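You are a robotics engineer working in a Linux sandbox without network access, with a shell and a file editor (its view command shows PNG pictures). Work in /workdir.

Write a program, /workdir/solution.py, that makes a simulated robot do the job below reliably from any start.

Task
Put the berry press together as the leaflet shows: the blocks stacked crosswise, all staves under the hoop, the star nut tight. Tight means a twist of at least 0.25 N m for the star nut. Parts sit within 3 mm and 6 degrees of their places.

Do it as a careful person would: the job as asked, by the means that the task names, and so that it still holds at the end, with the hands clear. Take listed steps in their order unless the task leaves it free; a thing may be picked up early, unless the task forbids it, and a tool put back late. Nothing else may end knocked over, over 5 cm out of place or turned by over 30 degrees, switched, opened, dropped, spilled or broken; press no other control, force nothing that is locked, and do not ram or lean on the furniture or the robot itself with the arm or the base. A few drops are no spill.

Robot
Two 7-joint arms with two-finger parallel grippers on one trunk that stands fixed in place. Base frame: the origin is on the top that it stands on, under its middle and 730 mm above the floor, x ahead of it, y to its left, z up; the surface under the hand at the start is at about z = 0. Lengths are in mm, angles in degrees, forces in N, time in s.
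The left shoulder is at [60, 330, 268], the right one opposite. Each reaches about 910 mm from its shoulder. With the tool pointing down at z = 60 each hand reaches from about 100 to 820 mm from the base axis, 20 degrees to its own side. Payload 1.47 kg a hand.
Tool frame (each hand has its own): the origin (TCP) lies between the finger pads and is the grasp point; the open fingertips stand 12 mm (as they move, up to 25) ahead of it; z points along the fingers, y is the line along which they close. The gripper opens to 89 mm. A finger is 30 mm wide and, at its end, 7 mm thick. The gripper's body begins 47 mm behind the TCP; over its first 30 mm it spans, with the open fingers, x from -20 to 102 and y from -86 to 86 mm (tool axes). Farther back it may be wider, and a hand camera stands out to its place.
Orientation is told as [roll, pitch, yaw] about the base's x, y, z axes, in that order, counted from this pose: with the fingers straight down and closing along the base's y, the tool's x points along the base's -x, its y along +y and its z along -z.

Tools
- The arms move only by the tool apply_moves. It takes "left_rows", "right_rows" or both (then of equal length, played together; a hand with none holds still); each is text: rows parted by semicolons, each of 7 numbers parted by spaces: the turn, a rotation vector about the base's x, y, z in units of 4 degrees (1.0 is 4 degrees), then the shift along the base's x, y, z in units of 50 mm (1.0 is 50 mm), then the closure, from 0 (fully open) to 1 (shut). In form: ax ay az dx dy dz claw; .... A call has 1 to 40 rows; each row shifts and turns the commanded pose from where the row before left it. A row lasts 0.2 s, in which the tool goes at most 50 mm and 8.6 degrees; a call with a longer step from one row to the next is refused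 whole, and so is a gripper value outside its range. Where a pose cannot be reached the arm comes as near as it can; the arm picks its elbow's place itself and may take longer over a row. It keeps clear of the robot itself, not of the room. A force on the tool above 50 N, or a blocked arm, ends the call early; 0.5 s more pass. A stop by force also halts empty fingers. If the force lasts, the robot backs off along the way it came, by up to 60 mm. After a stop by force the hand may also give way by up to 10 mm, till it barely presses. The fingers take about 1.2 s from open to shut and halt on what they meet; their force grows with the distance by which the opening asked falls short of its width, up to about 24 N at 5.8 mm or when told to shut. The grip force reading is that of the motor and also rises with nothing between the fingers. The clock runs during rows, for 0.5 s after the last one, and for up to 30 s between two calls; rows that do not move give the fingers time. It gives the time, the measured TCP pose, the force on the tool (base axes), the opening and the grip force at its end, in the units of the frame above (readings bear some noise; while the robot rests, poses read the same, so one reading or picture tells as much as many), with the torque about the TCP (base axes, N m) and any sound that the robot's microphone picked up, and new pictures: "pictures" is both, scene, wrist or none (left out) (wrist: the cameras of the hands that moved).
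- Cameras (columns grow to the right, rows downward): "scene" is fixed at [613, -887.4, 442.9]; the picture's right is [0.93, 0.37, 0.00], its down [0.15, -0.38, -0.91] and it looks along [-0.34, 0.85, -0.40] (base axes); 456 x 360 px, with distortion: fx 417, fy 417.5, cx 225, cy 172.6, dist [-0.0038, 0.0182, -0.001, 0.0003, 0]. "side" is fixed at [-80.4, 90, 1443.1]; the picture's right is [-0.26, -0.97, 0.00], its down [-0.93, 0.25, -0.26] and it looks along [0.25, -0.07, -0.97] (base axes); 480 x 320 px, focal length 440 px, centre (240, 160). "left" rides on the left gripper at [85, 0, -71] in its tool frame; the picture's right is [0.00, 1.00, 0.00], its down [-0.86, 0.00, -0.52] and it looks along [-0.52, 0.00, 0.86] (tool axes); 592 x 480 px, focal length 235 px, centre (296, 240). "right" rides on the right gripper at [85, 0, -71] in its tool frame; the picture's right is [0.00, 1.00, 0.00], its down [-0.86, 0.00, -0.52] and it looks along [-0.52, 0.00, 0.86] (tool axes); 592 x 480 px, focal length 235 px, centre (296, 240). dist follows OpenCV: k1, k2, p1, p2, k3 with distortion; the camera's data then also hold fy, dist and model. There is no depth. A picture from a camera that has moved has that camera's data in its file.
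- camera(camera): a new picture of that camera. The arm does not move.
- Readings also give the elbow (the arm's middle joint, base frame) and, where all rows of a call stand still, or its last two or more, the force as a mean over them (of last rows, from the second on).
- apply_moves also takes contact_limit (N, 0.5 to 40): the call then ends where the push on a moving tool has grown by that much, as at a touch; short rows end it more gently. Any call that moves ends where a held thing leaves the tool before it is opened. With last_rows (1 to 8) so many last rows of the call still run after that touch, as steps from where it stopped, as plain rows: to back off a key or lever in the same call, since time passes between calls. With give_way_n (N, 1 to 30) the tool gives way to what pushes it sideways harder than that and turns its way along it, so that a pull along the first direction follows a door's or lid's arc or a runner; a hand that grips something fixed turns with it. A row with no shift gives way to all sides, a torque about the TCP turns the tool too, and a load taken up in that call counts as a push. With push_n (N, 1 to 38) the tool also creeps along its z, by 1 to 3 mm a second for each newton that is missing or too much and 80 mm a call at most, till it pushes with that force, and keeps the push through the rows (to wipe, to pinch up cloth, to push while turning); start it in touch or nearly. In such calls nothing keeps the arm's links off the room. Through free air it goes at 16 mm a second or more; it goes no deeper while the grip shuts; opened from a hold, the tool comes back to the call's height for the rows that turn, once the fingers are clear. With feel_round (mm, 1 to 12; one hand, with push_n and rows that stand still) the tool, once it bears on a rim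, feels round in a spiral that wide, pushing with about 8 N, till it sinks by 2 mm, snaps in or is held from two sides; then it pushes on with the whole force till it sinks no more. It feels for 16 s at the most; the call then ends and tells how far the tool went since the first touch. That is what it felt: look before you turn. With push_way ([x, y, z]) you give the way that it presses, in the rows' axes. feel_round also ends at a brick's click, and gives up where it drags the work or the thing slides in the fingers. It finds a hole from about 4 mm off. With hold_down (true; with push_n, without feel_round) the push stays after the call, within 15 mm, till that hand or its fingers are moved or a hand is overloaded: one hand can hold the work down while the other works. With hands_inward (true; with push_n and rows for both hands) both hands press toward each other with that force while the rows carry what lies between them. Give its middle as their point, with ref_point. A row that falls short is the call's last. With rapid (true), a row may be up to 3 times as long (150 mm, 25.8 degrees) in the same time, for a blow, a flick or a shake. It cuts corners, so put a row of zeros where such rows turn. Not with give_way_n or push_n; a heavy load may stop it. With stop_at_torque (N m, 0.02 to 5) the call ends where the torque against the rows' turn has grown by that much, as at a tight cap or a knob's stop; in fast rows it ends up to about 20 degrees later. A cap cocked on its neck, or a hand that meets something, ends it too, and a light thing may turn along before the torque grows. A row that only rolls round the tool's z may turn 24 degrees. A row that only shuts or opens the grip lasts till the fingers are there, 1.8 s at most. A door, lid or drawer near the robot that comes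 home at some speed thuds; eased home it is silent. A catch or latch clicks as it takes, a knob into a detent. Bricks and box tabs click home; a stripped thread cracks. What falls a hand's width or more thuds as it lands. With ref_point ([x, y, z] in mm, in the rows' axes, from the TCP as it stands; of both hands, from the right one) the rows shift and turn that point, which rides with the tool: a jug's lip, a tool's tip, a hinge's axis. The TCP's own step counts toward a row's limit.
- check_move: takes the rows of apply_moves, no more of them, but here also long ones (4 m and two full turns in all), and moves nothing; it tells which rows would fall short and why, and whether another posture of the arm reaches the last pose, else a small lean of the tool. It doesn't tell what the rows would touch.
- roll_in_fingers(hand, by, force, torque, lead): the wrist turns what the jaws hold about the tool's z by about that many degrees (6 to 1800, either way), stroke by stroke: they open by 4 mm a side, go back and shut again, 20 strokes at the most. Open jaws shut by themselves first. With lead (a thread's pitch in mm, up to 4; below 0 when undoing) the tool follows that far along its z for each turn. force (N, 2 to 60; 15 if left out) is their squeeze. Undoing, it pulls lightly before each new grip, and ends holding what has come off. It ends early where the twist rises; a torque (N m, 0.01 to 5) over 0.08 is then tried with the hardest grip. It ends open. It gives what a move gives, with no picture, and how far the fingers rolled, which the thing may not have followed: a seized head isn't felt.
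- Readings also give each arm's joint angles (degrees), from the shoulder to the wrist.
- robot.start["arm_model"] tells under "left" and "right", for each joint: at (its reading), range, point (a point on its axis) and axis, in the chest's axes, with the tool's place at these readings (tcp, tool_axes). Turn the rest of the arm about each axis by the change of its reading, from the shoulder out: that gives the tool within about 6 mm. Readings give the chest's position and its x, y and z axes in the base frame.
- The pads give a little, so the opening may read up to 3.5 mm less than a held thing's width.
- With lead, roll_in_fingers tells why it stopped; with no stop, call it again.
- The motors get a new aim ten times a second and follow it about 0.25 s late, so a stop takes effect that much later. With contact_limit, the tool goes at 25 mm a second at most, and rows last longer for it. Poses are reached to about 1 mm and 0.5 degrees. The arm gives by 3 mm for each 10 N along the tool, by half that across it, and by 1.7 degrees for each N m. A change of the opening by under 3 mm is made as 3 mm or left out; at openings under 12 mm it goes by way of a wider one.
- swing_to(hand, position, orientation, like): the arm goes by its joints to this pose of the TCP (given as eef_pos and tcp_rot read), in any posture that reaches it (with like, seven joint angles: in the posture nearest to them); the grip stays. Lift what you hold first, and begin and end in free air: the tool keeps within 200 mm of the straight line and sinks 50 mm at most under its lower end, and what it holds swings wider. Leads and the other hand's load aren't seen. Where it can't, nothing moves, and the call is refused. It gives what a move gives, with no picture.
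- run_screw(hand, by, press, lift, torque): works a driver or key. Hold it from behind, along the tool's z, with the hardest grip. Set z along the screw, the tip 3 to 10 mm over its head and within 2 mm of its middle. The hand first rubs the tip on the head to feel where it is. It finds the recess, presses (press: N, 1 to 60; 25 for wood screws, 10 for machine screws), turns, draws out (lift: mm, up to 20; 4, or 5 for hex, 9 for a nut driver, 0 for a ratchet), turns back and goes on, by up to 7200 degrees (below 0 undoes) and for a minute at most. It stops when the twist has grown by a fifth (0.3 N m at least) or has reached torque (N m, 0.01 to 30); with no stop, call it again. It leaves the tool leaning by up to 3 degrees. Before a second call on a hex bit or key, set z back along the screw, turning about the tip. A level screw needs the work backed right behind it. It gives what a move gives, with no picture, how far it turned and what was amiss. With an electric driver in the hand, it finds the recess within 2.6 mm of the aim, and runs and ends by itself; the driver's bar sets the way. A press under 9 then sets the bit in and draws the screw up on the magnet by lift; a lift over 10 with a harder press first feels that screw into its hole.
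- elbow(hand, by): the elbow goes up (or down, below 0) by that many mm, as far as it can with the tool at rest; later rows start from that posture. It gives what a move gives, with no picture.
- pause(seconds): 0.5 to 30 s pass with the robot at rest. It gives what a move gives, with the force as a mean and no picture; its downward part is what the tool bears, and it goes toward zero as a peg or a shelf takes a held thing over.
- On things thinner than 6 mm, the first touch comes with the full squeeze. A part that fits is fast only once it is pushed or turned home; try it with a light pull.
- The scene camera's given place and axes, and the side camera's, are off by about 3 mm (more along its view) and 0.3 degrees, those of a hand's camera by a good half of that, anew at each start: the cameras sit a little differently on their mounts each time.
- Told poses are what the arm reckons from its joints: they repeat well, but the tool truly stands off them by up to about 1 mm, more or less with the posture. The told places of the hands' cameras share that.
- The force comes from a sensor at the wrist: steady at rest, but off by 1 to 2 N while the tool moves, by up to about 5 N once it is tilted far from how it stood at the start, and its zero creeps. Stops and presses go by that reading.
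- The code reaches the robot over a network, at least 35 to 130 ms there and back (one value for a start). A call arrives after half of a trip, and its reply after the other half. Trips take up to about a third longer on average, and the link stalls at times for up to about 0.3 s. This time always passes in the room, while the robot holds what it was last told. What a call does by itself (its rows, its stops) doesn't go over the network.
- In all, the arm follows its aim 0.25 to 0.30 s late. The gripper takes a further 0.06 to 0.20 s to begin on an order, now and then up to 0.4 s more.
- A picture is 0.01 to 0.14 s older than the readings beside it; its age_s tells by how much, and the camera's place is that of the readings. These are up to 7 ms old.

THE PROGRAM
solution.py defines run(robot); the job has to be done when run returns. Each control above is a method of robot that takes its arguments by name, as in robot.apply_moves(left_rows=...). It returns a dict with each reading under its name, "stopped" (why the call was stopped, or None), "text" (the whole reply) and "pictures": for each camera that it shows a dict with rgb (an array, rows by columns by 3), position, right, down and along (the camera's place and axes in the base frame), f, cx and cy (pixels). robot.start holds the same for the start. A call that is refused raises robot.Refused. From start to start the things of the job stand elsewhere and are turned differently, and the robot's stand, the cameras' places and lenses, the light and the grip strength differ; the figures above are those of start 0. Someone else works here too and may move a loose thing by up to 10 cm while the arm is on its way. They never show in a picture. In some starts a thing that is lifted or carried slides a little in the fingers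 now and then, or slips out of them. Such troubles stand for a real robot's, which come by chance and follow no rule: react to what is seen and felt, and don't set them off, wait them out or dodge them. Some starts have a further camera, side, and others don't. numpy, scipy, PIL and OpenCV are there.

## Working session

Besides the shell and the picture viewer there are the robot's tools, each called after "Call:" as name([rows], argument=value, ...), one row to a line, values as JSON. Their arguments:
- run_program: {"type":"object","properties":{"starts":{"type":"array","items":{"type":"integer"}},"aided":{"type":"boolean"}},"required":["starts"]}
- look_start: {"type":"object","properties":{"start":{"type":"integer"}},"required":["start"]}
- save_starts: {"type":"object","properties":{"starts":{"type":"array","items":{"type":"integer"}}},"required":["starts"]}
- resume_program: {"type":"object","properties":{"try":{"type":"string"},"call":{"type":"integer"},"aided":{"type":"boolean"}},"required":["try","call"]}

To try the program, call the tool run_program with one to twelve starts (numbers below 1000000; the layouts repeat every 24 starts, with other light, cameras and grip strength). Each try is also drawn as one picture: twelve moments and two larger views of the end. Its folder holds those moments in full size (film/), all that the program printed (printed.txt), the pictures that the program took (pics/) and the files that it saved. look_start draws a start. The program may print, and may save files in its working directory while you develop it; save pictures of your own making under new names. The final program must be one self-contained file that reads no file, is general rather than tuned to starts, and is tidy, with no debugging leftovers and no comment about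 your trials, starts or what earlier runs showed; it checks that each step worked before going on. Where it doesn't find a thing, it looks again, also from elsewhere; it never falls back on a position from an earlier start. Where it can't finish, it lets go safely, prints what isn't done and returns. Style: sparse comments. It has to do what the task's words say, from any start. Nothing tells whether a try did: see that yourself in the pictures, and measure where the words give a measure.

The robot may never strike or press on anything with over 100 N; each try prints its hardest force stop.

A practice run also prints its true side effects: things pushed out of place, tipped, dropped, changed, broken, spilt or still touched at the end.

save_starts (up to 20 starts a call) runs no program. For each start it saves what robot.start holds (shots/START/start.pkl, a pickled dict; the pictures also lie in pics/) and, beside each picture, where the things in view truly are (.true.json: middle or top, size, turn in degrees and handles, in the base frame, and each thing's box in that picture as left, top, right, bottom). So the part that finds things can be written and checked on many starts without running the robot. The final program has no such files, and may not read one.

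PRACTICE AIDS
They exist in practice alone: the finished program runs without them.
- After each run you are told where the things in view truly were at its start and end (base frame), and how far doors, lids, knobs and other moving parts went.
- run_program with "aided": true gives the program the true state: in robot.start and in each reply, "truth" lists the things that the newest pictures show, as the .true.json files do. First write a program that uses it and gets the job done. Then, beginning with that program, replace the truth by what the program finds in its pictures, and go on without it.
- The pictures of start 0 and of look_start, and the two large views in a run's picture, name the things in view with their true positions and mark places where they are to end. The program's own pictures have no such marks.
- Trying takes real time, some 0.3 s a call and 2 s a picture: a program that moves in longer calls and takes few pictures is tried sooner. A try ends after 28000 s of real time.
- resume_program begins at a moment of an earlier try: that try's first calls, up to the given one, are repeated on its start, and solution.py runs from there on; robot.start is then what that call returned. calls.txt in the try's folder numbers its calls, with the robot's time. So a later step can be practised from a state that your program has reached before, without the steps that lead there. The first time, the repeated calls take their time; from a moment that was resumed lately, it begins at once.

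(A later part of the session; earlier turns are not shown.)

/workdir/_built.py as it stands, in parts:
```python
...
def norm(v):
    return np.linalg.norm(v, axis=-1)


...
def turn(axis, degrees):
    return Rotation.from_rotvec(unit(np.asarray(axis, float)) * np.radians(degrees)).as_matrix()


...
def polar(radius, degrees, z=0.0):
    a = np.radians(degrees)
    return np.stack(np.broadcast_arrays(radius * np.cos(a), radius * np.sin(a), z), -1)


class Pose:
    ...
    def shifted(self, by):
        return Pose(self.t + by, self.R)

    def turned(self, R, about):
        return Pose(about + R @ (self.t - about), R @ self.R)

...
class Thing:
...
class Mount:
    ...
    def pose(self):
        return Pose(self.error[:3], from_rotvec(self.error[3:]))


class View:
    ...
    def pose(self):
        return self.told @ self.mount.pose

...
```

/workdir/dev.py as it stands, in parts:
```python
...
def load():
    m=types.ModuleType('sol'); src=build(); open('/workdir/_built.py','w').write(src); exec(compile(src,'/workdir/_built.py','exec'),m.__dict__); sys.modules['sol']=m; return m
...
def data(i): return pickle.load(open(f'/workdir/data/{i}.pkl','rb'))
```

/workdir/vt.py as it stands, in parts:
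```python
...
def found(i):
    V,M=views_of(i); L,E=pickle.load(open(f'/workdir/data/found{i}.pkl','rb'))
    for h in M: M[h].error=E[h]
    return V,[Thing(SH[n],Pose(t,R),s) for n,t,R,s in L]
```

```bash
cd /workdir && cat dev.py t_find.py t_plan.py vt.py par.sh; cat solution.py | head -30
```

```text
import sys,glob,pickle,types,time
import numpy as np, cv2
np.set_printoptions(precision=2,suppress=True,linewidth=170)
def build():
    return '\n\n'.join(open(f).read() for f in sorted(glob.glob('/workdir/src/*.py')))
def load():
    m=types.ModuleType('sol'); src=build(); open('/workdir/_built.py','w').write(src); exec(compile(src,'/workdir/_built.py','exec'),m.__dict__); sys.modules['sol']=m; return m
OFF={6:(0,100),8:(0,100),9:(-50,150),10:(-50,50),13:(0,50),15:(0,100),19:(0,100),21:(0,100),23:(-50,150)}
def off(i): return np.array([*OFF.get(i%24,(0,0)),0.])
def data(i): return pickle.load(open(f'/workdir/data/{i}.pkl','rb'))
from vt import *
import sys
NAME={'round strainer':STRAINER,'half pressing plate':PLATE,'press block':BLOCK,'red thrust disc':DISC,'basket stave':STAVE}
def compare(i,K):
    out=[]
    for t in truth(i):
        sh=NAME[t['name']]; c=np.array(t['centre']); L=[k for k in K if k.shape is sh]
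        if not L: out.append('MISSING '+sh.name); continue
        k=min(L,key=lambda k:norm(k.middle-c)); e=k.middle-c; tl=angle(k.pose.R[:,2],EZ); dt=min(tl,180-tl)-min(t['tilt'],180-t['tilt'])
        if norm(e)>15: out.append('MISSING %s %s t%d'%(sh.name,c,t['tilt']))
        elif norm(e)>3.5 or abs(dt)>4: out.append('%s %s y%d t%d err %s dtilt %.1f sc %.2f'%(sh.name,c,t['yaw'],t['tilt'],e.round(1),dt,k.score))
    return out
def go(i):
    V,M=views_of(i); t0=time.time()
    SV=V[:18]
    s=Search(SV,(vec(-90,-600),vec(800,600)))
    K=s.find(PRESS,1,[]); calibrate(K,V,[],[LEVEL]); K.append(Thing(STAND,Pose()))
    s=Search(SV,(vec(-90,-600),vec(800,600)))
    K+=s.find(UNDERLAY,1,K); c=K[-1].pose.t[:2]; balance(SV,K[-1])
    s=Search(SV,(c-(400,480),c+(345,480)))
    txt=''
    for sh in (RACK,BOARD,HOOP,STRAINER,DISC,PLATE,NUT,BLOCK,STAVE):
        f=s.find(sh,sh.count,K); K+=f
        rest=[t.score for t in s.rest if not any(overlap(t,o) for o in f)]
        txt+=' %s %d %.2f/%.2f'%(sh.name[:5],len(f),min([t.score for t in f]+[9]),max(rest+[0]))
    L=[k for k in K if k.shape is not STAND]; calibrate(L,V,K,[LEVEL if k.shape in (PRESS,UNDERLAY) else ANY for k in L])
    for k in L:
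        rate(k,SV,K)
        if k.shape is BLOCK: polish(k,SV,K)
    print(i,'%.0fs'%(time.time()-t0),txt)
    for l in compare(i,K): print('     ',l)
    T=[np.array(t['centre']) for t in truth(i)]
    print('      extra',' '.join('%s%s t%d %.2f c%.1f'%(k.shape.name[:4],(k.middle-dev.off(i)).round(),angle(k.pose.R[:,2],EZ),k.score,Match(k,SV,K).coverage) for k in K if k.shape in (STAVE,NUT) and norm(np.array(T)-k.middle).min()>15))
    pickle.dump(([(k.shape.name,k.pose.t,k.pose.R,k.score) for k in K],{h:M[h].error for h in M}),open(f'data/found{i}.pkl','wb'))
    sys.stdout.flush()
    return V,K
if __name__=='__main__':
    for i in map(int,sys.argv[1:]): go(i)
from vt import *
import sys,types
class FakeRobot:
    def __init__(s,i): s.start=pickle.load(open(f'shots/{i}/start.pkl','rb'))
def setup(i):
    L,E=pickle.load(open(f'/workdir/data/found{i}.pkl','rb')); K=[Thing(SH[n],Pose(t,R),s) for n,t,R,s in L]
    sc=Scene(); sc.things=K; r=FakeRobot(i); arms=[Arm(r,h) for h in HANDS]; P=Planner(arms,sc)
    p=sc.press; p.pose=flat(*p.pose.t[:2],8,heading(p.pose.R[:,0])); sc.mat.pose.t[2]=0
    for k in sc.parts:
        R=lying(k.pose.R)
        if norm(rotvec(R@k.pose.R.T))<3.5:
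            k.pose=k.pose.turned(R@k.pose.R.T,k.middle); d=ground(sc.mat,k.middle)-k.skin[:,2].min()
            if abs(d)<4: k.pose=k.pose.shifted(EZ*d)
    return sc,arms,P
def go(i,verbose):
    sc,arms,P=setup(i)
    t00=time.time(); txt=''
    for st in STAGES:
        while sc.open_seats(st):
            t0=time.time(); G=sc.goals(st); things=[t for t in sc.all(st.shape) if not t.seat]
            goals=[g.shifted(EZ*(st.drop-2.5)*1.15) for g in G]
            for margin in (3,1):
                m,final=P.next_move(things,goals,margin)
                if m: break
            if not m:
                txt+=' FAIL(%s %s)'%(st.shape.name,[t.middle.round() for t in things]); things[0].seat=list(G.values())[0]; things[0].pose=list(G)[0]; continue
            th=m.thing
            if verbose: print('%.1fs'%(time.time()-t0),desc(th),m.arm.name,'final' if final else 'aside %s'%m.put.pose.t.round(),'m',margin,'cost %.1f %.1f %.1f'%(m.pick.cost,m.pick.grasp.cost,m.put.cost),'w',m.pick.grasp.width,'op',m.pick.opening,m.put.opening,'tilt %d %d'%(angle(m.pick.hand.R[:,2],-EZ),angle(m.put.hand.R[:,2],-EZ)))
            txt+=' %s%s%d%s'%(th.shape.name[:1] if th.shape is not NUT else 'N',m.arm.name[0].upper(),m.cost,'' if final else '*')+('!' if margin<3 else '')
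            th.moves+=1
            if final: g=list(G)[goals.index(m.put.pose)]; th.pose=g; th.seat=G[g]
            else: th.pose=m.put.pose; th.seat=None
    print(i,'%.0fs'%(time.time()-t00),txt,flush=True)
if __name__=='__main__':
    for i in sys.argv[1:]: go(int(i),len(sys.argv)==2)
import dev,pickle,time,cv2,numpy as np
from mont import mont
S=dev.load(); globals().update({k:v for k,v in S.__dict__.items() if not k.startswith('__')})
from truth import truth
def mkview(p,M):
    tool=Pose(p['pos'],Rotation.from_euler('xyz',p['rot'],degrees=True).as_matrix()@DOWN)
    v=View(p,M[p['hand']],tool,p['opening']); v.tag=p.get('tag'); return v
def views_of(i):
    M={h:Mount() for h in HANDS}
    return [mkview(p,M) for p in dev.data(i)],M
COL={'stave':(0,255,0),'block':(255,255,0),'base':(0,255,255)}
def draw(view,things,s=2,mask=True):
    im=view.rgb[...,::-1].copy()
    if mask: im[~view.free]=(im[~view.free]*.6+(60,0,0)).astype(np.uint8)
    im=cv2.resize(im,None,fx=s,fy=s,interpolation=cv2.INTER_CUBIC)
    for t in things:
        m=Match(t,[view],things)
        for u,v in view.project(t.pose(t.shape.points[m.index])):
            cv2.circle(im,(int(((u+.5)*s-.5)*16),int(((v+.5)*s-.5)*16)),14,COL.get(t.shape.name,(255,0,255)),-1,cv2.LINE_AA,4)
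    return im
def desc(t):
    R=t.pose.R; return '%-11s %s yaw %6.1f tilt %5.1f sc %.2f'%(t.shape.name,t.pose.t.round(1),heading(R[:,0]),angle(R[:,2],EZ),t.score)
SH={s.name:s for s in (STAND,PRESS,UNDERLAY,RACK,BOARD,HOOP,STRAINER,DISC,PLATE,NUT,BLOCK,STAVE)}
def found(i):
    V,M=views_of(i); L,E=pickle.load(open(f'/workdir/data/found{i}.pkl','rb'))
    for h in M: M[h].error=E[h]
    return V,[Thing(SH[n],Pose(t,R),s) for n,t,R,s in L]
export OMP_NUM_THREADS=1 OPENBLAS_NUM_THREADS=1
p=$1; shift; a=(); b=(); k=0
for x in "$@"; do if (( k%2 )); then b+=($x); else a+=($x); fi; k=$((k+1)); done
python $p ${a[@]} > v/o1.txt 2>&1 & python $p ${b[@]} > v/o2.txt 2>&1; wait; cat v/o1.txt v/o2.txt
exec(open('/workdir/xp.py').read())
def run(robot):
    L,R=Arm(robot,'left'),Arm(robot,'right')
    a=R; a.claw=1
    for k in range(5):
        r=a.read(robot.roll_in_fingers(hand='right',by=900,force=20,torque=0.5,lead=1.5)); st(a,'roll'); log([ (k,v) for k,v in r.items() if not k.startswith(('left','right_j','chest','text','pict','truth','right_e','right_t','right_w','right_f'))]); 
        tr(pic(L,'w%d'%(k)),'disc')
    a.grip(0); st(a,'shut')
    for k in range(4):
        a.move(a.pose.turned(turn(EZ,-8),a.pose.t),pace=4,stop_at_torque=.5); st(a,'turn')
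    pic(L,'w5')
```

```bash
cd /workdir; cat xp.py; cat truth.py; cat mont.py
```

```text
import sys; sys.path.insert(0,'/workdir')
import dev,pickle,cv2,numpy as np
S=dev.load(); globals().update({k:v for k,v in S.__dict__.items() if not k.startswith('__')})
LOG=open('log.txt','w')
def log(*a): print(*a,file=LOG,flush=True)
def st(a,tag=''):
    log(tag,'t%.1f'%a.reply['time'],a.pose.t,np.array(a.reply[a.name+'_tcp_rot']),'F',a.force,'T',a.torque,'op',a.opening,a.reply[a.name+'_grasp_force'],a.stopped or '')
def fly(a,p,z=230):
    if a.pose.t[2]<z-5: a.move(Pose([*a.pose.t[:2],z],a.pose.R))
    p=Pose([*p.t[:2],max(z,p.t[2])],p.R)
    q,ok=a.chain.solve([p]); 
    if not ok[0]: log('no ik',p.t,q)
    a.swing(p,q[0]); 
    if a.stopped or abs(a.joints-q[0]).max()>10: log('swing',a.stopped,a.joints,q[0])
def pic(a,name,cam=None):
    cam=cam or a.name
    r=a.robot.camera(camera=cam); p=r['pictures'][cam]; p.update(hand=cam,pos=r.get(cam+'_eef_pos'),rot=r.get(cam+'_tcp_rot'),opening=r.get(cam+'_opening'))
    cv2.imwrite(name+'.png',p['rgb'][...,::-1]); pickle.dump(p,open(name+'.pkl','wb')); return r
def tr(r,word):
    for t in r.get('truth',[]):
        if word in t['name']: log('   truth',t['name'],t['centre'],t['yaw'],t['tilt'],t['foot_top_z'])
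def watch(a,target,az,dist=220,elev=40):
    R=hand_down(az,31-(90-elev)-6); d=-polar(np.cos(np.radians(elev)),az+180,np.sin(np.radians(elev)))
    return Pose(np.array(target)-dist*d-R@[85,0,-71.],R)
C=vec(340,-75,0)
def Rtool(z,y): 
    z=unit(np.array(z,float)); y=unit(np.array(y,float)); return np.c_[np.cross(y,z),y,z]
def best(a,opts):
    """opts: list of (pick,place); choose by j7 margin"""
    c=[]
    for g,p in opts:
        q,ok=a.chain.solve([g,p,g.shifted(EZ*150),p.shifted(EZ*120)]); c.append((not ok.all())*1000+abs(q[:,6]).max()+abs(q[:,4]).max())
    return opts[int(np.argmin(c))]
def pick(a,g,w,name,word,gap=16):
    a.grip(min(89,w+gap)); fly(a,g); a.move(g.shifted(EZ*30)); a.move(g,contact_limit=6); st(a,'down')
    a.grip(0); st(a,'shut'); a.shift(EZ*(230-g.t[2])); tr(pic(a,name),word)
def check(a,*path):
    rows=[];last=a.pose
    for g in path:
        rows.append(' '.join('%.4f'%v for v in (*rotvec(g.R@last.R.T)/4,*(g.t-last.t)/50,a.claw))); last=g
    r=a.robot.check_move(**{a.name+'_rows':';'.join(rows)}); return r
import json,glob
def truth(i):
    T={}
    for f in glob.glob(f'shots/{i}/pics/*.true.json'):
        for t in json.load(open(f))['things']:
            T[(t['name'],tuple(t['centre']))]=t
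    return list(T.values())
if __name__=='__main__':
  import pickle
  for i in range(26):
    d=pickle.load(open(f'shots/{i}/start.pkl','rb'))
    print('==',i,d['left_eef_pos'],d['left_tcp_rot'],d['right_eef_pos'],d['right_tcp_rot'],d['chest position'],list(d['pictures']),d['pictures']['scene']['position'],d['pictures']['left']['f'])
    by={}
    for t in truth(i): by.setdefault(t['name'],[]).append(t)
    for n,l in by.items():
        print('  ',n,' '.join('(%d,%d,%d y%d t%d)'%(*t['centre'],t['yaw'],t['tilt']) for t in l))
import cv2,numpy as np,sys
def mont(files,cols,out,s=1,labels=None):
    ims=[cv2.imread(f) if isinstance(f,str) else f for f in files]
    ims=[cv2.resize(i,None,fx=s,fy=s,interpolation=cv2.INTER_CUBIC if s>1 else cv2.INTER_AREA) if i is not None else np.zeros((10,10,3),np.uint8) for i in ims]
    h=max(i.shape[0] for i in ims);w=max(i.shape[1] for i in ims)
    rows=(len(ims)+cols-1)//cols
    M=np.zeros((rows*h,cols*w,3),np.uint8)
    for k,i in enumerate(ims):
        i=i.copy()
        if labels: cv2.putText(i,str(labels[k]),(5,20),0,0.6,(0,255,0),2)
        M[k//cols*h:k//cols*h+i.shape[0],k%cols*w:k%cols*w+i.shape[1]]=i
    cv2.imwrite(out,M)
```

View /workdir/start0/pics/000_scene.png

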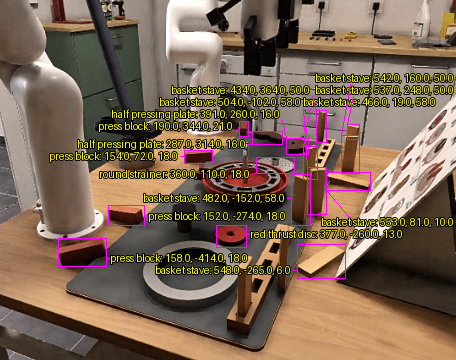

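View /workdir/start0/pics/000_side.png

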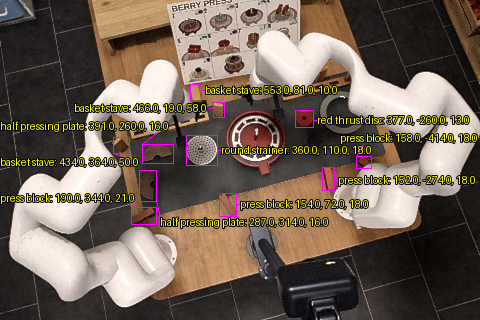

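```bash
cd /workdir && ls data/found*.pkl | wc -l; bash par.sh t_plan.py $(seq 0 23) 2>&1 | sort -n
```

```text
24
0 15s  sL9 hL8 hR20 bR8 bR10 bL9 bR16 tR10 sR1 sL1 sR0 sR1 sR1 sL0 sL1 sL1 sL17* sL1 sR23* sL15* sL1 hR6 NL1
1 8s  sL9 hL8 hR18 bL10 bL12 bL1 bR2 tR10 sR0 sL0 sL0 sR1 sR1 sR1 sR1 sL15* sL1 sL16* sL1 sR22* sL2 hR6 NL4
2 10s  sL9 hL9 hR19 bR4 bL15 bR20 bR35 tL13 sL1 sL0 sL4 sL1 sL1 sR0 sL1 sL18* sL2 sR16* sR1 sR3* sL15* sL1 hR8 NR0
3 11s  sL9 hL8 hR16 bL7 bR24 bL23 bR19 tL11 sL1 sR0 sL3 sR1 sL1 sR0 sR1 sL1 sR13 sL17* sL15* sL1 hR6 NR14* NR1
4 91s  sL9 hR9 hL21 bR5 bL10 bR19 bL24 tR10 sR0 sL1 sR1 sR0 sR1 sL1 sR1 sR1 FAIL(stave [array([576., 264.,  16.]), array([578., 293.,   6.])]) sL18* sL0 hR6 NL1
5 8s  sL9 hR9 hL21 bL10 bL11 bR1 bR2 tR10 sL1 sR0 sR0 sR1 sR1 sL1 sR1 sR1 sR15* sL1 sR35* sL1 hR6 NL1
6 14s  sL9 hL9 hR6* hL19 bR8 bL17 bL13 bR6* bL14 tR10 sR0 sL1 sR1 sL1 sR1 sR14* sR1 sL15* sL1 sL15* sL1 sR16* sR1 sL19* sL1 hR7 NL1
7 8s  sL9 hL8 hR17 bR7 bR7 bL2 bL10 tR10 sL1 sR0 sL1 sR1 sL1 sL1 sR3 sR1 sR19* sL1 sL19* sL1 hR6 NL1
8 40s  sL9 hL26* hR9 FAIL(half plate [array([420., 338.,  16.])]) bR5 bR11 bL13 bR28 tR10 sL0 sR1 sR1 sL0 sL1 sL1 sR1 sR1 sL1 sL20* sL1 hR7 NL1
9 10s  sR9 hL11 hL21* hL10* hL10* hL10* FAIL(half plate [array([245., 345.,  16.])]) bL7 bR10 bR20 bL21 tR11 sR1 sL0 sL0 sL1 sL1 sL1 sL2 sL1 sL15* sR2 sL13* sR1 hL6 NL1
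10 16s  sR9 hL11 hR3* hR22 bR6 bR10 bR16 bL9* bR15 tL11 sL1 sL1 sR1 sL1 sL1 sR1 sL1 sR0 sR17* sL1 sL15* sL1 hL7 NL1
11 8s  sL9 hR9 hR19 bL7 bR8 bL1 bR14 tR10 sL1 sR0 sR0 sL1 sR0 sL1 sL1 sL1 sR37* sL1 sL18* sL1 hR6 NL1
12 13s  sL9 hL9 hR16 bR8 bL7 bR2 bL2 tR10 sR1 sL1 sL1 sR1 sL1 sR1 sR1 sR1 sL1 sL6* sL15* sL1 hR6 NL1
13 14s  sL9 hR12 hL21 bR7 bR11 bL7 bL12 tR10 sL0 sL1 sL2 sL1 sL1 sL0 sR0 sR16* sL1 sL9* sL2 sR1 hR6 NL1
14 8s  sL9 hL8 hR18 bR6 bR11 bL1 bR15 tR10 sR0 sR0 sL1 sL0 sL1 sR1 sL1 sL18* sL1 sL16* sL1 sR10* sL1 hR6 NL1
15 12s  sL9 hL8 hR14* hL20 bR7 bL15 bL4 bL15 tR10 sL1 sL1 sR1 sL0 sR0 sL1 sR1 sR15* sR1 sR15* sR1 sL16* sL1 hR7 NL9* NL6* NL2
16 8s  sL9 hR12 hR4* hR17 bR4 bL8 bR14 bL26 tR10 sR1 sL1 sR0 sL1 sL1 sR1 sR22* sL1 sR15* sL1 sR25* sL1 sL19* sL1 hR6 NL1
17 15s  sL9 hL8 hR28 bL9 bR10 bL16 bR26 tR15 sR0 sL0 sL1 sL1 sL1 sL1 sR1 sR14 sL14* sR1 sR19* sR1 hR6 NL1
18 7s  sL9 hR9 hL18 bR4 bR13 bL9 bL16 tR10 sR0 sL1 sR1 sL1 sR1 sL0 sR6 sR1 sR18* sL1 sR15* sL1 hR6 NL1
19 10s  sL9 hL14 hL12* hR17 bL6 bL8 bR4 bL19 tR10 sL1 sR1 sR1 sL0 sR1 sL1 sL1 sL17* sL1 sR16* sL1 sL15* sL1 hR6 NL1
20 8s  sL9 hL9 hR17 bL4 bR7 bR1 bL14 tR10 sL1 sL2 sL0 sL1 sR1 sR3 sR1 sR1 sR11* sL1 sR1 hR6 NR10* NL9* NL9* NL9* FAIL(star nut [array([ 265., -385.,   32.])])
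21 8s  sL9 hL8 hL24 bR6 bL10 bL10 bR19* bR2 tR10 sL1 sR1 sL1 sR0 sR1 sL1 sL0 sL1 sR15* sL1 sL25* sL1 hR6 NL1
22 21s  sL9 hR9 hL16 bL6 bL6 bR16 sR9*! bR41*! bL15 tR10 sL0 sR0 sR0 sL1 sR1 sL1 sL12* sL1 sL22* sR1 sL17* sL1 sR19* sR0 hR6 NL1
23 9s  sR9 hL10 hL15* hL21 bR6 bL8 bR20 bL34 tR11 sL0 sL1 sL1 sR1 sR1 sL2 sL1 sL1 sR16* sR2 sR14* sR1 hL6 NL1
```

```bash
cd /workdir && ls runs | tr '\n' ' '; ls runs/008_start5 2>/dev/null | head; grep -l "survey" runs/*/solution.py 2>/dev/null | head -3; python - <<'E'
import dev,pickle,numpy as np
for p in dev.data(0): print(p['hand'],p['tag'],np.round(p['pos']),np.round(p['rot']),np.round(p['position']),p['opening'])
s=pickle.load(open('shots/0/start.pkl','rb')); print(s['arm_model']['left']['range'],s['arm_model']['right']['range']); print(s.keys())
E
```

```text
003_start12 004_start0 005_start12 006_start0 007_start0 007_start9 008_start1 008_start10 008_start11 008_start12 008_start2 008_start3 008_start4 008_start5 008_start6 008_start7 008_start8 009_start13 009_start14 009_start15 009_start16 009_start17 009_start18 009_start19 009_start20 009_start21 009_start22 009_start23 010_start0 011_start0 012_start0 013_start0 014_start0 015_start0 016_start0 017_start0 018_start0 019_start0 020_start0 calls.txt
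film
film.png
pics
printed.txt
solution.py
runs/007_start0/solution.py
runs/007_start9/solution.py
runs/008_start1/solution.py
left survey [269. 130. 223.] [ 0. 35.  0.] [239. 129. 329.] 88.9
right survey [ 268. -131.  223.] [ 0. 35.  0.] [ 240. -131.  329.] 88.9
left survey [269. 270. 223.] [-0. 35. -0.] [240. 270. 329.] 88.9
right survey [ 268. -269.  223.] [-0. 35. -0.] [ 240. -270.  328.] 88.9
left survey [269. 410. 223.] [-0. 35.  0.] [240. 409. 329.] 88.9
right survey [ 270. -410.  223.] [-0. 35.  0.] [ 241. -411.  329.] 88.9
left survey [468. 410. 244.] [ 0. 12.  0.] [398. 410. 329.] 88.9
right survey [ 469. -409.  243.] [ 0. 12. -0.] [ 401. -410.  329.] 88.9
left survey [468. 270. 243.] [ 0. 12.  0.] [399. 270. 329.] 88.9
right survey [ 468. -270.  242.] [ 0. 12.  0.] [ 399. -271.  328.] 88.9
left survey [468. 129. 242.] [ 0. 12. -0.] [399. 129. 328.] 88.9
right survey [ 468. -130.  243.] [-0. 12.  0.] [ 400. -130.  329.] 88.9
left survey [567. 131. 230.] [ 0. 25.  0.] [520. 130. 328.] 88.9
right survey [ 568. -129.  230.] [-0. 25. -0.] [ 521. -130.  329.] 88.9
left survey [567. 270. 230.] [ 0. 25.  0.] [520. 269. 329.] 88.9
right survey [ 566. -270.  229.] [ 0. 25.  0.] [ 519. -271.  328.] 88.9
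left survey [567. 410. 230.] [ 0. 25.  0.] [519. 409. 329.] 88.9
right survey [ 567. -410.  230.] [-0. 25. -0.] [ 521. -410.  329.] 88.9
left press [387. -90. 282.] [  0.  23. -20.] [339. -73. 379.] 88.9
left press [375. -93. 170.] [  0.  18. -30.] [323. -64. 262.] 88.9
left press [323. -44. 187.] [  0. -12. -60.] [274.  41. 237.] 88.9
left press [332. -68. 180.] [   2.   -2. -101.] [346.  17. 247.] 88.9
left press [332. -68. 180.] [   2.   -2. -101.] [346.  18. 247.] 88.9
left press [339. -44. 276.] [  0.   3. -90.] [339.  36. 350.] 88.9
right press [388. -90. 282.] [  0.  23. -20.] [341. -74. 379.] 88.9
right press [374. -94. 171.] [ -0.  18. -30.] [324. -65. 263.] 88.9
right press [323. -42. 187.] [  0. -12. -60.] [274.  42. 237.] 88.9
right press [337. -80. 176.] [   0.    3. -120.] [378. -10. 250.] 88.9
right press [311. -73. 174.] [  0.  14. 180.] [377. -74. 262.] 88.9
right press [341. -45. 275.] [  0.   3. -90.] [341.  36. 349.] 88.9
[[-175.0, 175.0], [-116.0, 118.0], [-175.0, 175.0], [-3.0, 181.0], [-175.0, 175.0], [-95.0, 178.0], [-175.0, 175.0]] [[-175.0, 175.0], [-116.0, 118.0], [-175.0, 175.0], [-3.0, 181.0], [-175.0, 175.0], [-95.0, 178.0], [-175.0, 175.0]]
dict_keys(['stopped', 'text', 'time', 'left_eef_pos', 'left_tcp_rot', 'left_wrist_force', 'left_ft_torque', 'left_opening', 'left_grasp_force', 'left_joint angles', 'left_elbow', 'right_eef_pos', 'right_tcp_rot', 'right_wrist_force', 'right_ft_torque', 'right_opening', 'right_grasp_force', 'right_joint angles', 'right_elbow', 'chest position', 'chest axes', 'pictures', 'arm_model'])
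```

```bash
cd /workdir && cat runs/008_start1/solution.py; cat runs/008_start1/printed.txt | head -30; head -5 runs/008_start1/calls.txt; cat runs/019_start0/solution.py; cat runs/019_start0/log.txt | cut -c1-220
```

```text
import numpy as np, cv2, pickle
from scipy.spatial.transform import Rotation as Rot
R0=np.diag([-1.,1,-1])
def rpy(r): return Rot.from_euler('xyz',r,degrees=True).as_matrix()@R0
class H:
    def __init__(s,robot):
        s.r=robot; s.last=robot.start; s.claw={'left':0,'right':0}
    def pose(s,h): return np.array(s.last[h+'_eef_pos'],float), rpy(s.last[h+'_tcp_rot'])
    def go(s,h,p=None,R=None,claw=None,step=40,**k):
        p0,Ra=s.pose(h)
        p=p0 if p is None else np.array(p,float); R=Ra if R is None else R
        if claw is not None: s.claw[h]=claw
        rv=Rot.from_matrix(R@Ra.T).as_rotvec(degrees=True)
        n=int(max(1,np.ceil(np.linalg.norm(p-p0)/step),np.ceil(np.linalg.norm(rv)/8)))
        row=' '.join('%.5f'%v for v in [*(rv/n/4),*((p-p0)/n/50),s.claw[h]])
        while n>0:
            m=min(n,40); n-=m
            s.last=s.r.apply_moves(**{h+'_rows':';'.join([row]*m)},**k)
            if s.last['stopped']: print('STOP',s.last['stopped']); break
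        return s.last
    def pic(s,h,name):
        r=s.r.camera(camera=h); p=r['pictures'][h]
        cv2.imwrite(name+'.png',p['rgb'][...,::-1]); pickle.dump(p,open(name+'.pkl','wb')); return p
import time,os,sys
sys.path.insert(0,'/workdir')
from kin0 import *
def run(robot):
    h=H(robot); out=[]
    def both(tl,tr,tag):
        rows={}
        N=1; D={}
        for k,t in (('left',tl),('right',tr)):
            if t is None: continue
            p0,Ra=h.pose(k); p,R=t; rv=Rot.from_matrix(R@Ra.T).as_rotvec(degrees=True); D[k]=(rv,p-p0)
            N=int(max(N,np.ceil(np.linalg.norm(p-p0)/40),np.ceil(np.linalg.norm(rv)/7)))
        for k,(rv,dp) in D.items():
            rows[k+'_rows']=';'.join([' '.join('%.5f'%v for v in [*(rv/N/4),*(dp/N/50),0])]*N+['0 0 0 0 0 0 0']*3)
        h.last=robot.apply_moves(**rows,pictures='wrist' if tag else 'none')
        if h.last['stopped']: print(tag,h.last['stopped'])
        if tag:
            for k in D:
                p=h.last['pictures'][k]; p.update(hand=k,tag=tag,pos=h.last[k+'_eef_pos'],rot=h.last[k+'_tcp_rot'],q=h.last[k+'_joint angles'],opening=h.last[k+'_opening']); out.append(p)
                if np.linalg.norm(p['pos']-(tl if k=='left' else tr)[0])>3: print('short',k,tag,p['pos'])
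    def cam(c,pitch,yaw=0):
        R=rpy([0,pitch,yaw]); return np.array(c,float)-R@[85,0,-71.],R
    first=True
    for x,pitch,ys in ((240,35,(130,270,410)),(400,12,(410,270,130)),(520,25,(130,270,410))):
        for y in ys:
            both(cam([x,y,330],pitch),cam([x,-y,330],pitch),'survey')
    # press
    import json
    S=pickle.load(open('/workdir/offs.pkl','rb'))
    key=tuple(robot.start['left_eef_pos']); c=np.array([340,-73,50.])+S[key]
    def look(dist,elev,az,t=c):
        R=rpy([0,31-elev-8,az]); d=Rot.from_euler('z',az,degrees=True).apply([np.sin(np.radians(elev)),0,-np.cos(np.radians(elev))])
        return t-dist*d-R@[85,0,-71.],R
    both(cam([300,420,380],0),cam([300,-420,380],0),None)
    for k in ('left','right'):
        for v in ((330,0,-20),(215,5,-30),(230,35,-60),(215,20,-120),(215,10,-180),(320,20,-90)):
            t=look(*v); both(t if k=='left' else None,t if k=='right' else None,'press')
        both(cam([300,420,380],0) if k=='left' else None,cam([300,-420,380],0) if k=='right' else None,None)
    os.makedirs('/workdir/data',exist_ok=True)
    pickle.dump(out,open('/workdir/data/%d.pkl'%S[key+('id',)],'wb'))
short left press [332.4, -67.8, 179.0]
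short left press [332.2, -67.5, 179.4]
1 2.5 s apply_moves
2 4.5 s apply_moves
3 6.7 s apply_moves
4 9.2 s apply_moves
5 11.2 s apply_moves
exec(open('/workdir/xp.py').read())
def run(robot):
    L,R=Arm(robot,'left'),Arm(robot,'right')
    a=R
    G=hand_at(vec(0,0,47-15),hand_down(0),45); g=flat(280.8,-263.3,8)@G; p=flat(340,-75,133,150)@G
    pick(a,g,45,'p0','zzz',gap=25); st(a,'up')
    p=flat(340,-75,133,0)@G
    fly(a,p); a.move(p.shifted(EZ*12),rest=2); pic(a,'q0'); log(a.joints)
    w=watch(L,C+EZ*130,-90,200,5); fly(L,Pose([340,250,330],hand_down(-90,-40))); L.move(w.shifted(EZ*100),w); pic(L,'w0')
    for d in ((4,0),(3,0),(2,0),(-4,0),(-3,0),(-2,0),(0,3),(0,-3),(0,2),(0,-2),(1,0),(-1,0),(0,0)):
        q=p.shifted(vec(*d,0)); a.move(q.shifted(EZ*4),rest=1)
        a.move(q.shifted(-EZ*14),contact_limit=4,pace=3); log(d,a.pose.t-p.t,a.force,a.torque,a.stopped and 'STOP')
        if d!=(0,0): a.shift(EZ*(p.t[2]+4-a.pose.t[2])); log('   up',a.force,a.stopped)
    pic(L,'w1')
    for k in range(4):
        a.move(a.pose.turned(turn(EZ,-40),a.pose.t),push_n=4,stop_at_torque=.3); st(a,'turn'); log(a.pose.t[2]-p.t[2],a.joints[6])
    pic(L,'w2')
    a.shift(EZ*3,contact_limit=4,pace=1); st(a,'pull'); log(a.pose.t[2]-p.t[2])
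down t230.6 [ 280.4 -263.2   63.5] [-0.1  0.   0.3] F [-0.2  0.  -0.1] T [ 0.   -0.01  0.  ] op 69.9 0.0 
shut t232.6 [ 280.8 -263.4   63.9] [0.3 0.1 0.4] F [ 0.2 -0.8  0.3] T [-0.01  0.01 -0.01] op 43.3 23.8 
up t234.4 [ 281.  -263.7  230.5] [0.4 0.1 0.3] F [ 0.1  0.  -1. ] T [ 0.01  0.04 -0.01] op 43.3 23.5 
[  41.8  -15.7    0.5  138.     0.1   57.8 -137.7]
(4, 0) [4.9  0.8  0.68] [-0.2 -0.4  0.1] [ 0.04  0.04 -0.01] STOP
   up [ 0.3  0.  -1. ] None
(3, 0) [3.1  0.8  0.48] [-0.1 -0.4  0.3] [-0.01  0.06  0.  ] STOP
   up [ 0.1 -0.1 -1.1] None
(2, 0) [ 1.4   0.2  -1.12] [-1.  -0.3 -0.2] [ 0.    0.05 -0.01] STOP
   up [ 0.   0.1 -1.1] None
(-4, 0) [-4.1   0.    0.18] [ 0.2  0.1 -0.9] [-0.03  0.02  0.  ] STOP
   up [ 0.   0.2 -1. ] None
(-3, 0) [-1.9  -0.1  -1.82] [1.1 0.  0.3] [ 0.13 -0.25 -0.01] STOP
   up [ 0.1  0.  -0.9] None
(-2, 0) [-1.6   0.   -1.62] [-0.4  0.2 -0.4] [-0.04 -0.04  0.  ] STOP
   up [ 0.1  0.1 -1.2] None
(0, 3) [0.8  3.8  0.38] [0.  0.  0.2] [-0.01  0.03  0.  ] STOP
   up [ 0.2  0.1 -1.1] None
(0, -3) [ 0.   -2.7   0.58] [0.3 0.  0.2] [0.02 0.04 0.  ] STOP
   up [ 0.1 -0.1 -1.2] None
(0, 2) [ 0.5   1.6  -1.12] [ 0.2 -0.9 -0.2] [-0.07  0.07 -0.01] STOP
   up [ 0.   0.  -1.2] None
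(0, -2) [ 0.1  -1.4  -0.92] [ 0.3  0.6 -0.2] [ 0.02  0.06 -0.01] STOP
   up [ 0.2  0.1 -1.1] None
(1, 0) [ 0.8   0.4  -1.72] [-0.5 -0.2  0.2] [ 0.    0.06 -0.01] STOP
   up [ 0.3 -0.1 -1. ] None
(-1, 0) [-0.9   0.5  -4.22] [0.4 0.2 0.7] [ 0.01  0.03 -0.01] STOP
   up [ 0.5 -0.1 -1.2] None
(0, 0) [-0.3   0.1  -2.22] [-1.  -0.3 -1.1] [-0.03  0.12 -0.01] STOP
turn t288.1 [339.6 -74.1 184.1] [  0.    0.2 -40.1] F [-0.6  0.1  2.5] T [-0.04  0.07  0.03] op 43.3 23.7 
-4.217445550213682 -98.9
turn t289.8 [340.2 -73.9 183.8] [  0.    0.3 -80.3] F [1.2 4.  1.4] T [-0.04  0.07  0.04] op 43.3 23.6 
-4.517445550213665 -60.0
turn t291.4 [340.9 -73.8 183.8] [  -0.1    0.3 -120.3] F [1.8 0.6 3.8] T [-0.06  0.11  0.04] op 43.3 22.9 
-4.517445550213665 -21.2
turn t293.0 [341.2 -74.5 183.5] [  -0.1    0.3 -160.3] F [1.8 0.5 3.8] T [-0.04  0.08  0.03] op 43.3 23.6 
-4.817445550213677 17.6
pull t294.2 [341.2 -74.5 183.5] [  -0.1    0.4 -160.5] F [ 3.5  2.2 -0.3] T [-0.04  0.03  0.03] op 43.3 23.8 stopped in row 2 (right hand): the force on the tool changed by as much as was asked; the commanded pose now li
-4.817445550213677
```

```bash
cd /workdir && cat > t_single.py <<'E'
from vt import *
import sys,collections
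rng=np.random.default_rng(0)
T=collections.defaultdict(list);F=collections.defaultdict(list)
for i in map(int,sys.argv[1:]):
    V,K=found(i)
    for v in V[:18:2]+V[1:18:4]:
        for k in K:
            if k.shape in (STAND,UNDERLAY,BOARD) or norm(k.middle-v.pose.t)>420: continue
            O=[o for o in K if o is not k]
            t=Thing(k.shape,k.pose); m=fit(t,[v],O,vec(1,1,.5,.5,.5,1),(3,2,2))
            if m.coverage>.25: T[k.shape.name].append(t.score)
            t=Thing(k.shape,k.pose.shifted(polar(rng.uniform(15,100),rng.uniform(0,360))).turned(turn(EZ,rng.uniform(-20,20)),k.middle)); m=fit(t,[v],K,vec(1,1,.5,.5,.5,1),(3,2,2))
            if m.coverage>.25: F[k.shape.name].append(t.score)
for n in T: print('%-12s'%n,len(T[n]),'true',np.percentile(T[n],[0,1,5,25,50]),'false',np.percentile(F[n],[50,75,90,97,100]))
E
bash par.sh t_single.py $(seq 0 23)
```

```text
base         80 true [0.78 0.8  0.82 0.87 0.88] false [0.12 0.15 0.2  0.25 0.27]
strainer     79 true [0.6  0.62 0.64 0.72 0.79] false [0.12 0.15 0.16 0.19 0.23]
half plate   169 true [0.46 0.48 0.57 0.65 0.71] false [0.09 0.11 0.14 0.16 0.2 ]
block        105 true [0.5  0.51 0.57 0.62 0.65] false [0.   0.01 0.04 0.08 0.14]
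stave        487 true [0.35 0.43 0.49 0.57 0.62] false [0.07 0.12 0.16 0.23 0.5 ]
rack         109 true [0.72 0.72 0.73 0.77 0.8 ] false [0.15 0.18 0.21 0.25 0.34]
star nut     45 true [0.23 0.23 0.27 0.34 0.42] false [0.09 0.11 0.13 0.14 0.21]
hoop         41 true [0.74 0.75 0.77 0.85 0.87] false [0.14 0.17 0.21 0.23 0.24]
thrust disc  40 true [0.53 0.58 0.67 0.78 0.81] false [0.08 0.1  0.12 0.16 0.21]
base         88 true [0.79 0.81 0.82 0.87 0.89] false [0.12 0.15 0.22 0.25 0.29]
strainer     87 true [0.52 0.59 0.65 0.73 0.79] false [0.11 0.15 0.18 0.2  0.22]
block        109 true [0.13 0.5  0.55 0.61 0.65] false [0.   0.01 0.03 0.07 0.1 ]
half plate   167 true [0.38 0.43 0.52 0.64 0.7 ] false [0.08 0.1  0.12 0.15 0.23]
rack         113 true [0.66 0.68 0.72 0.78 0.81] false [0.15 0.18 0.21 0.26 0.35]
stave        489 true [0.26 0.37 0.48 0.56 0.62] false [0.06 0.11 0.16 0.22 0.31]
star nut     49 true [0.26 0.27 0.28 0.35 0.41] false [0.1  0.13 0.15 0.21 0.38]
hoop         46 true [0.69 0.69 0.74 0.84 0.87] false [0.11 0.14 0.19 0.23 0.24]
thrust disc  43 true [0.64 0.65 0.72 0.77 0.81] false [0.1  0.12 0.14 0.16 0.2 ]
```

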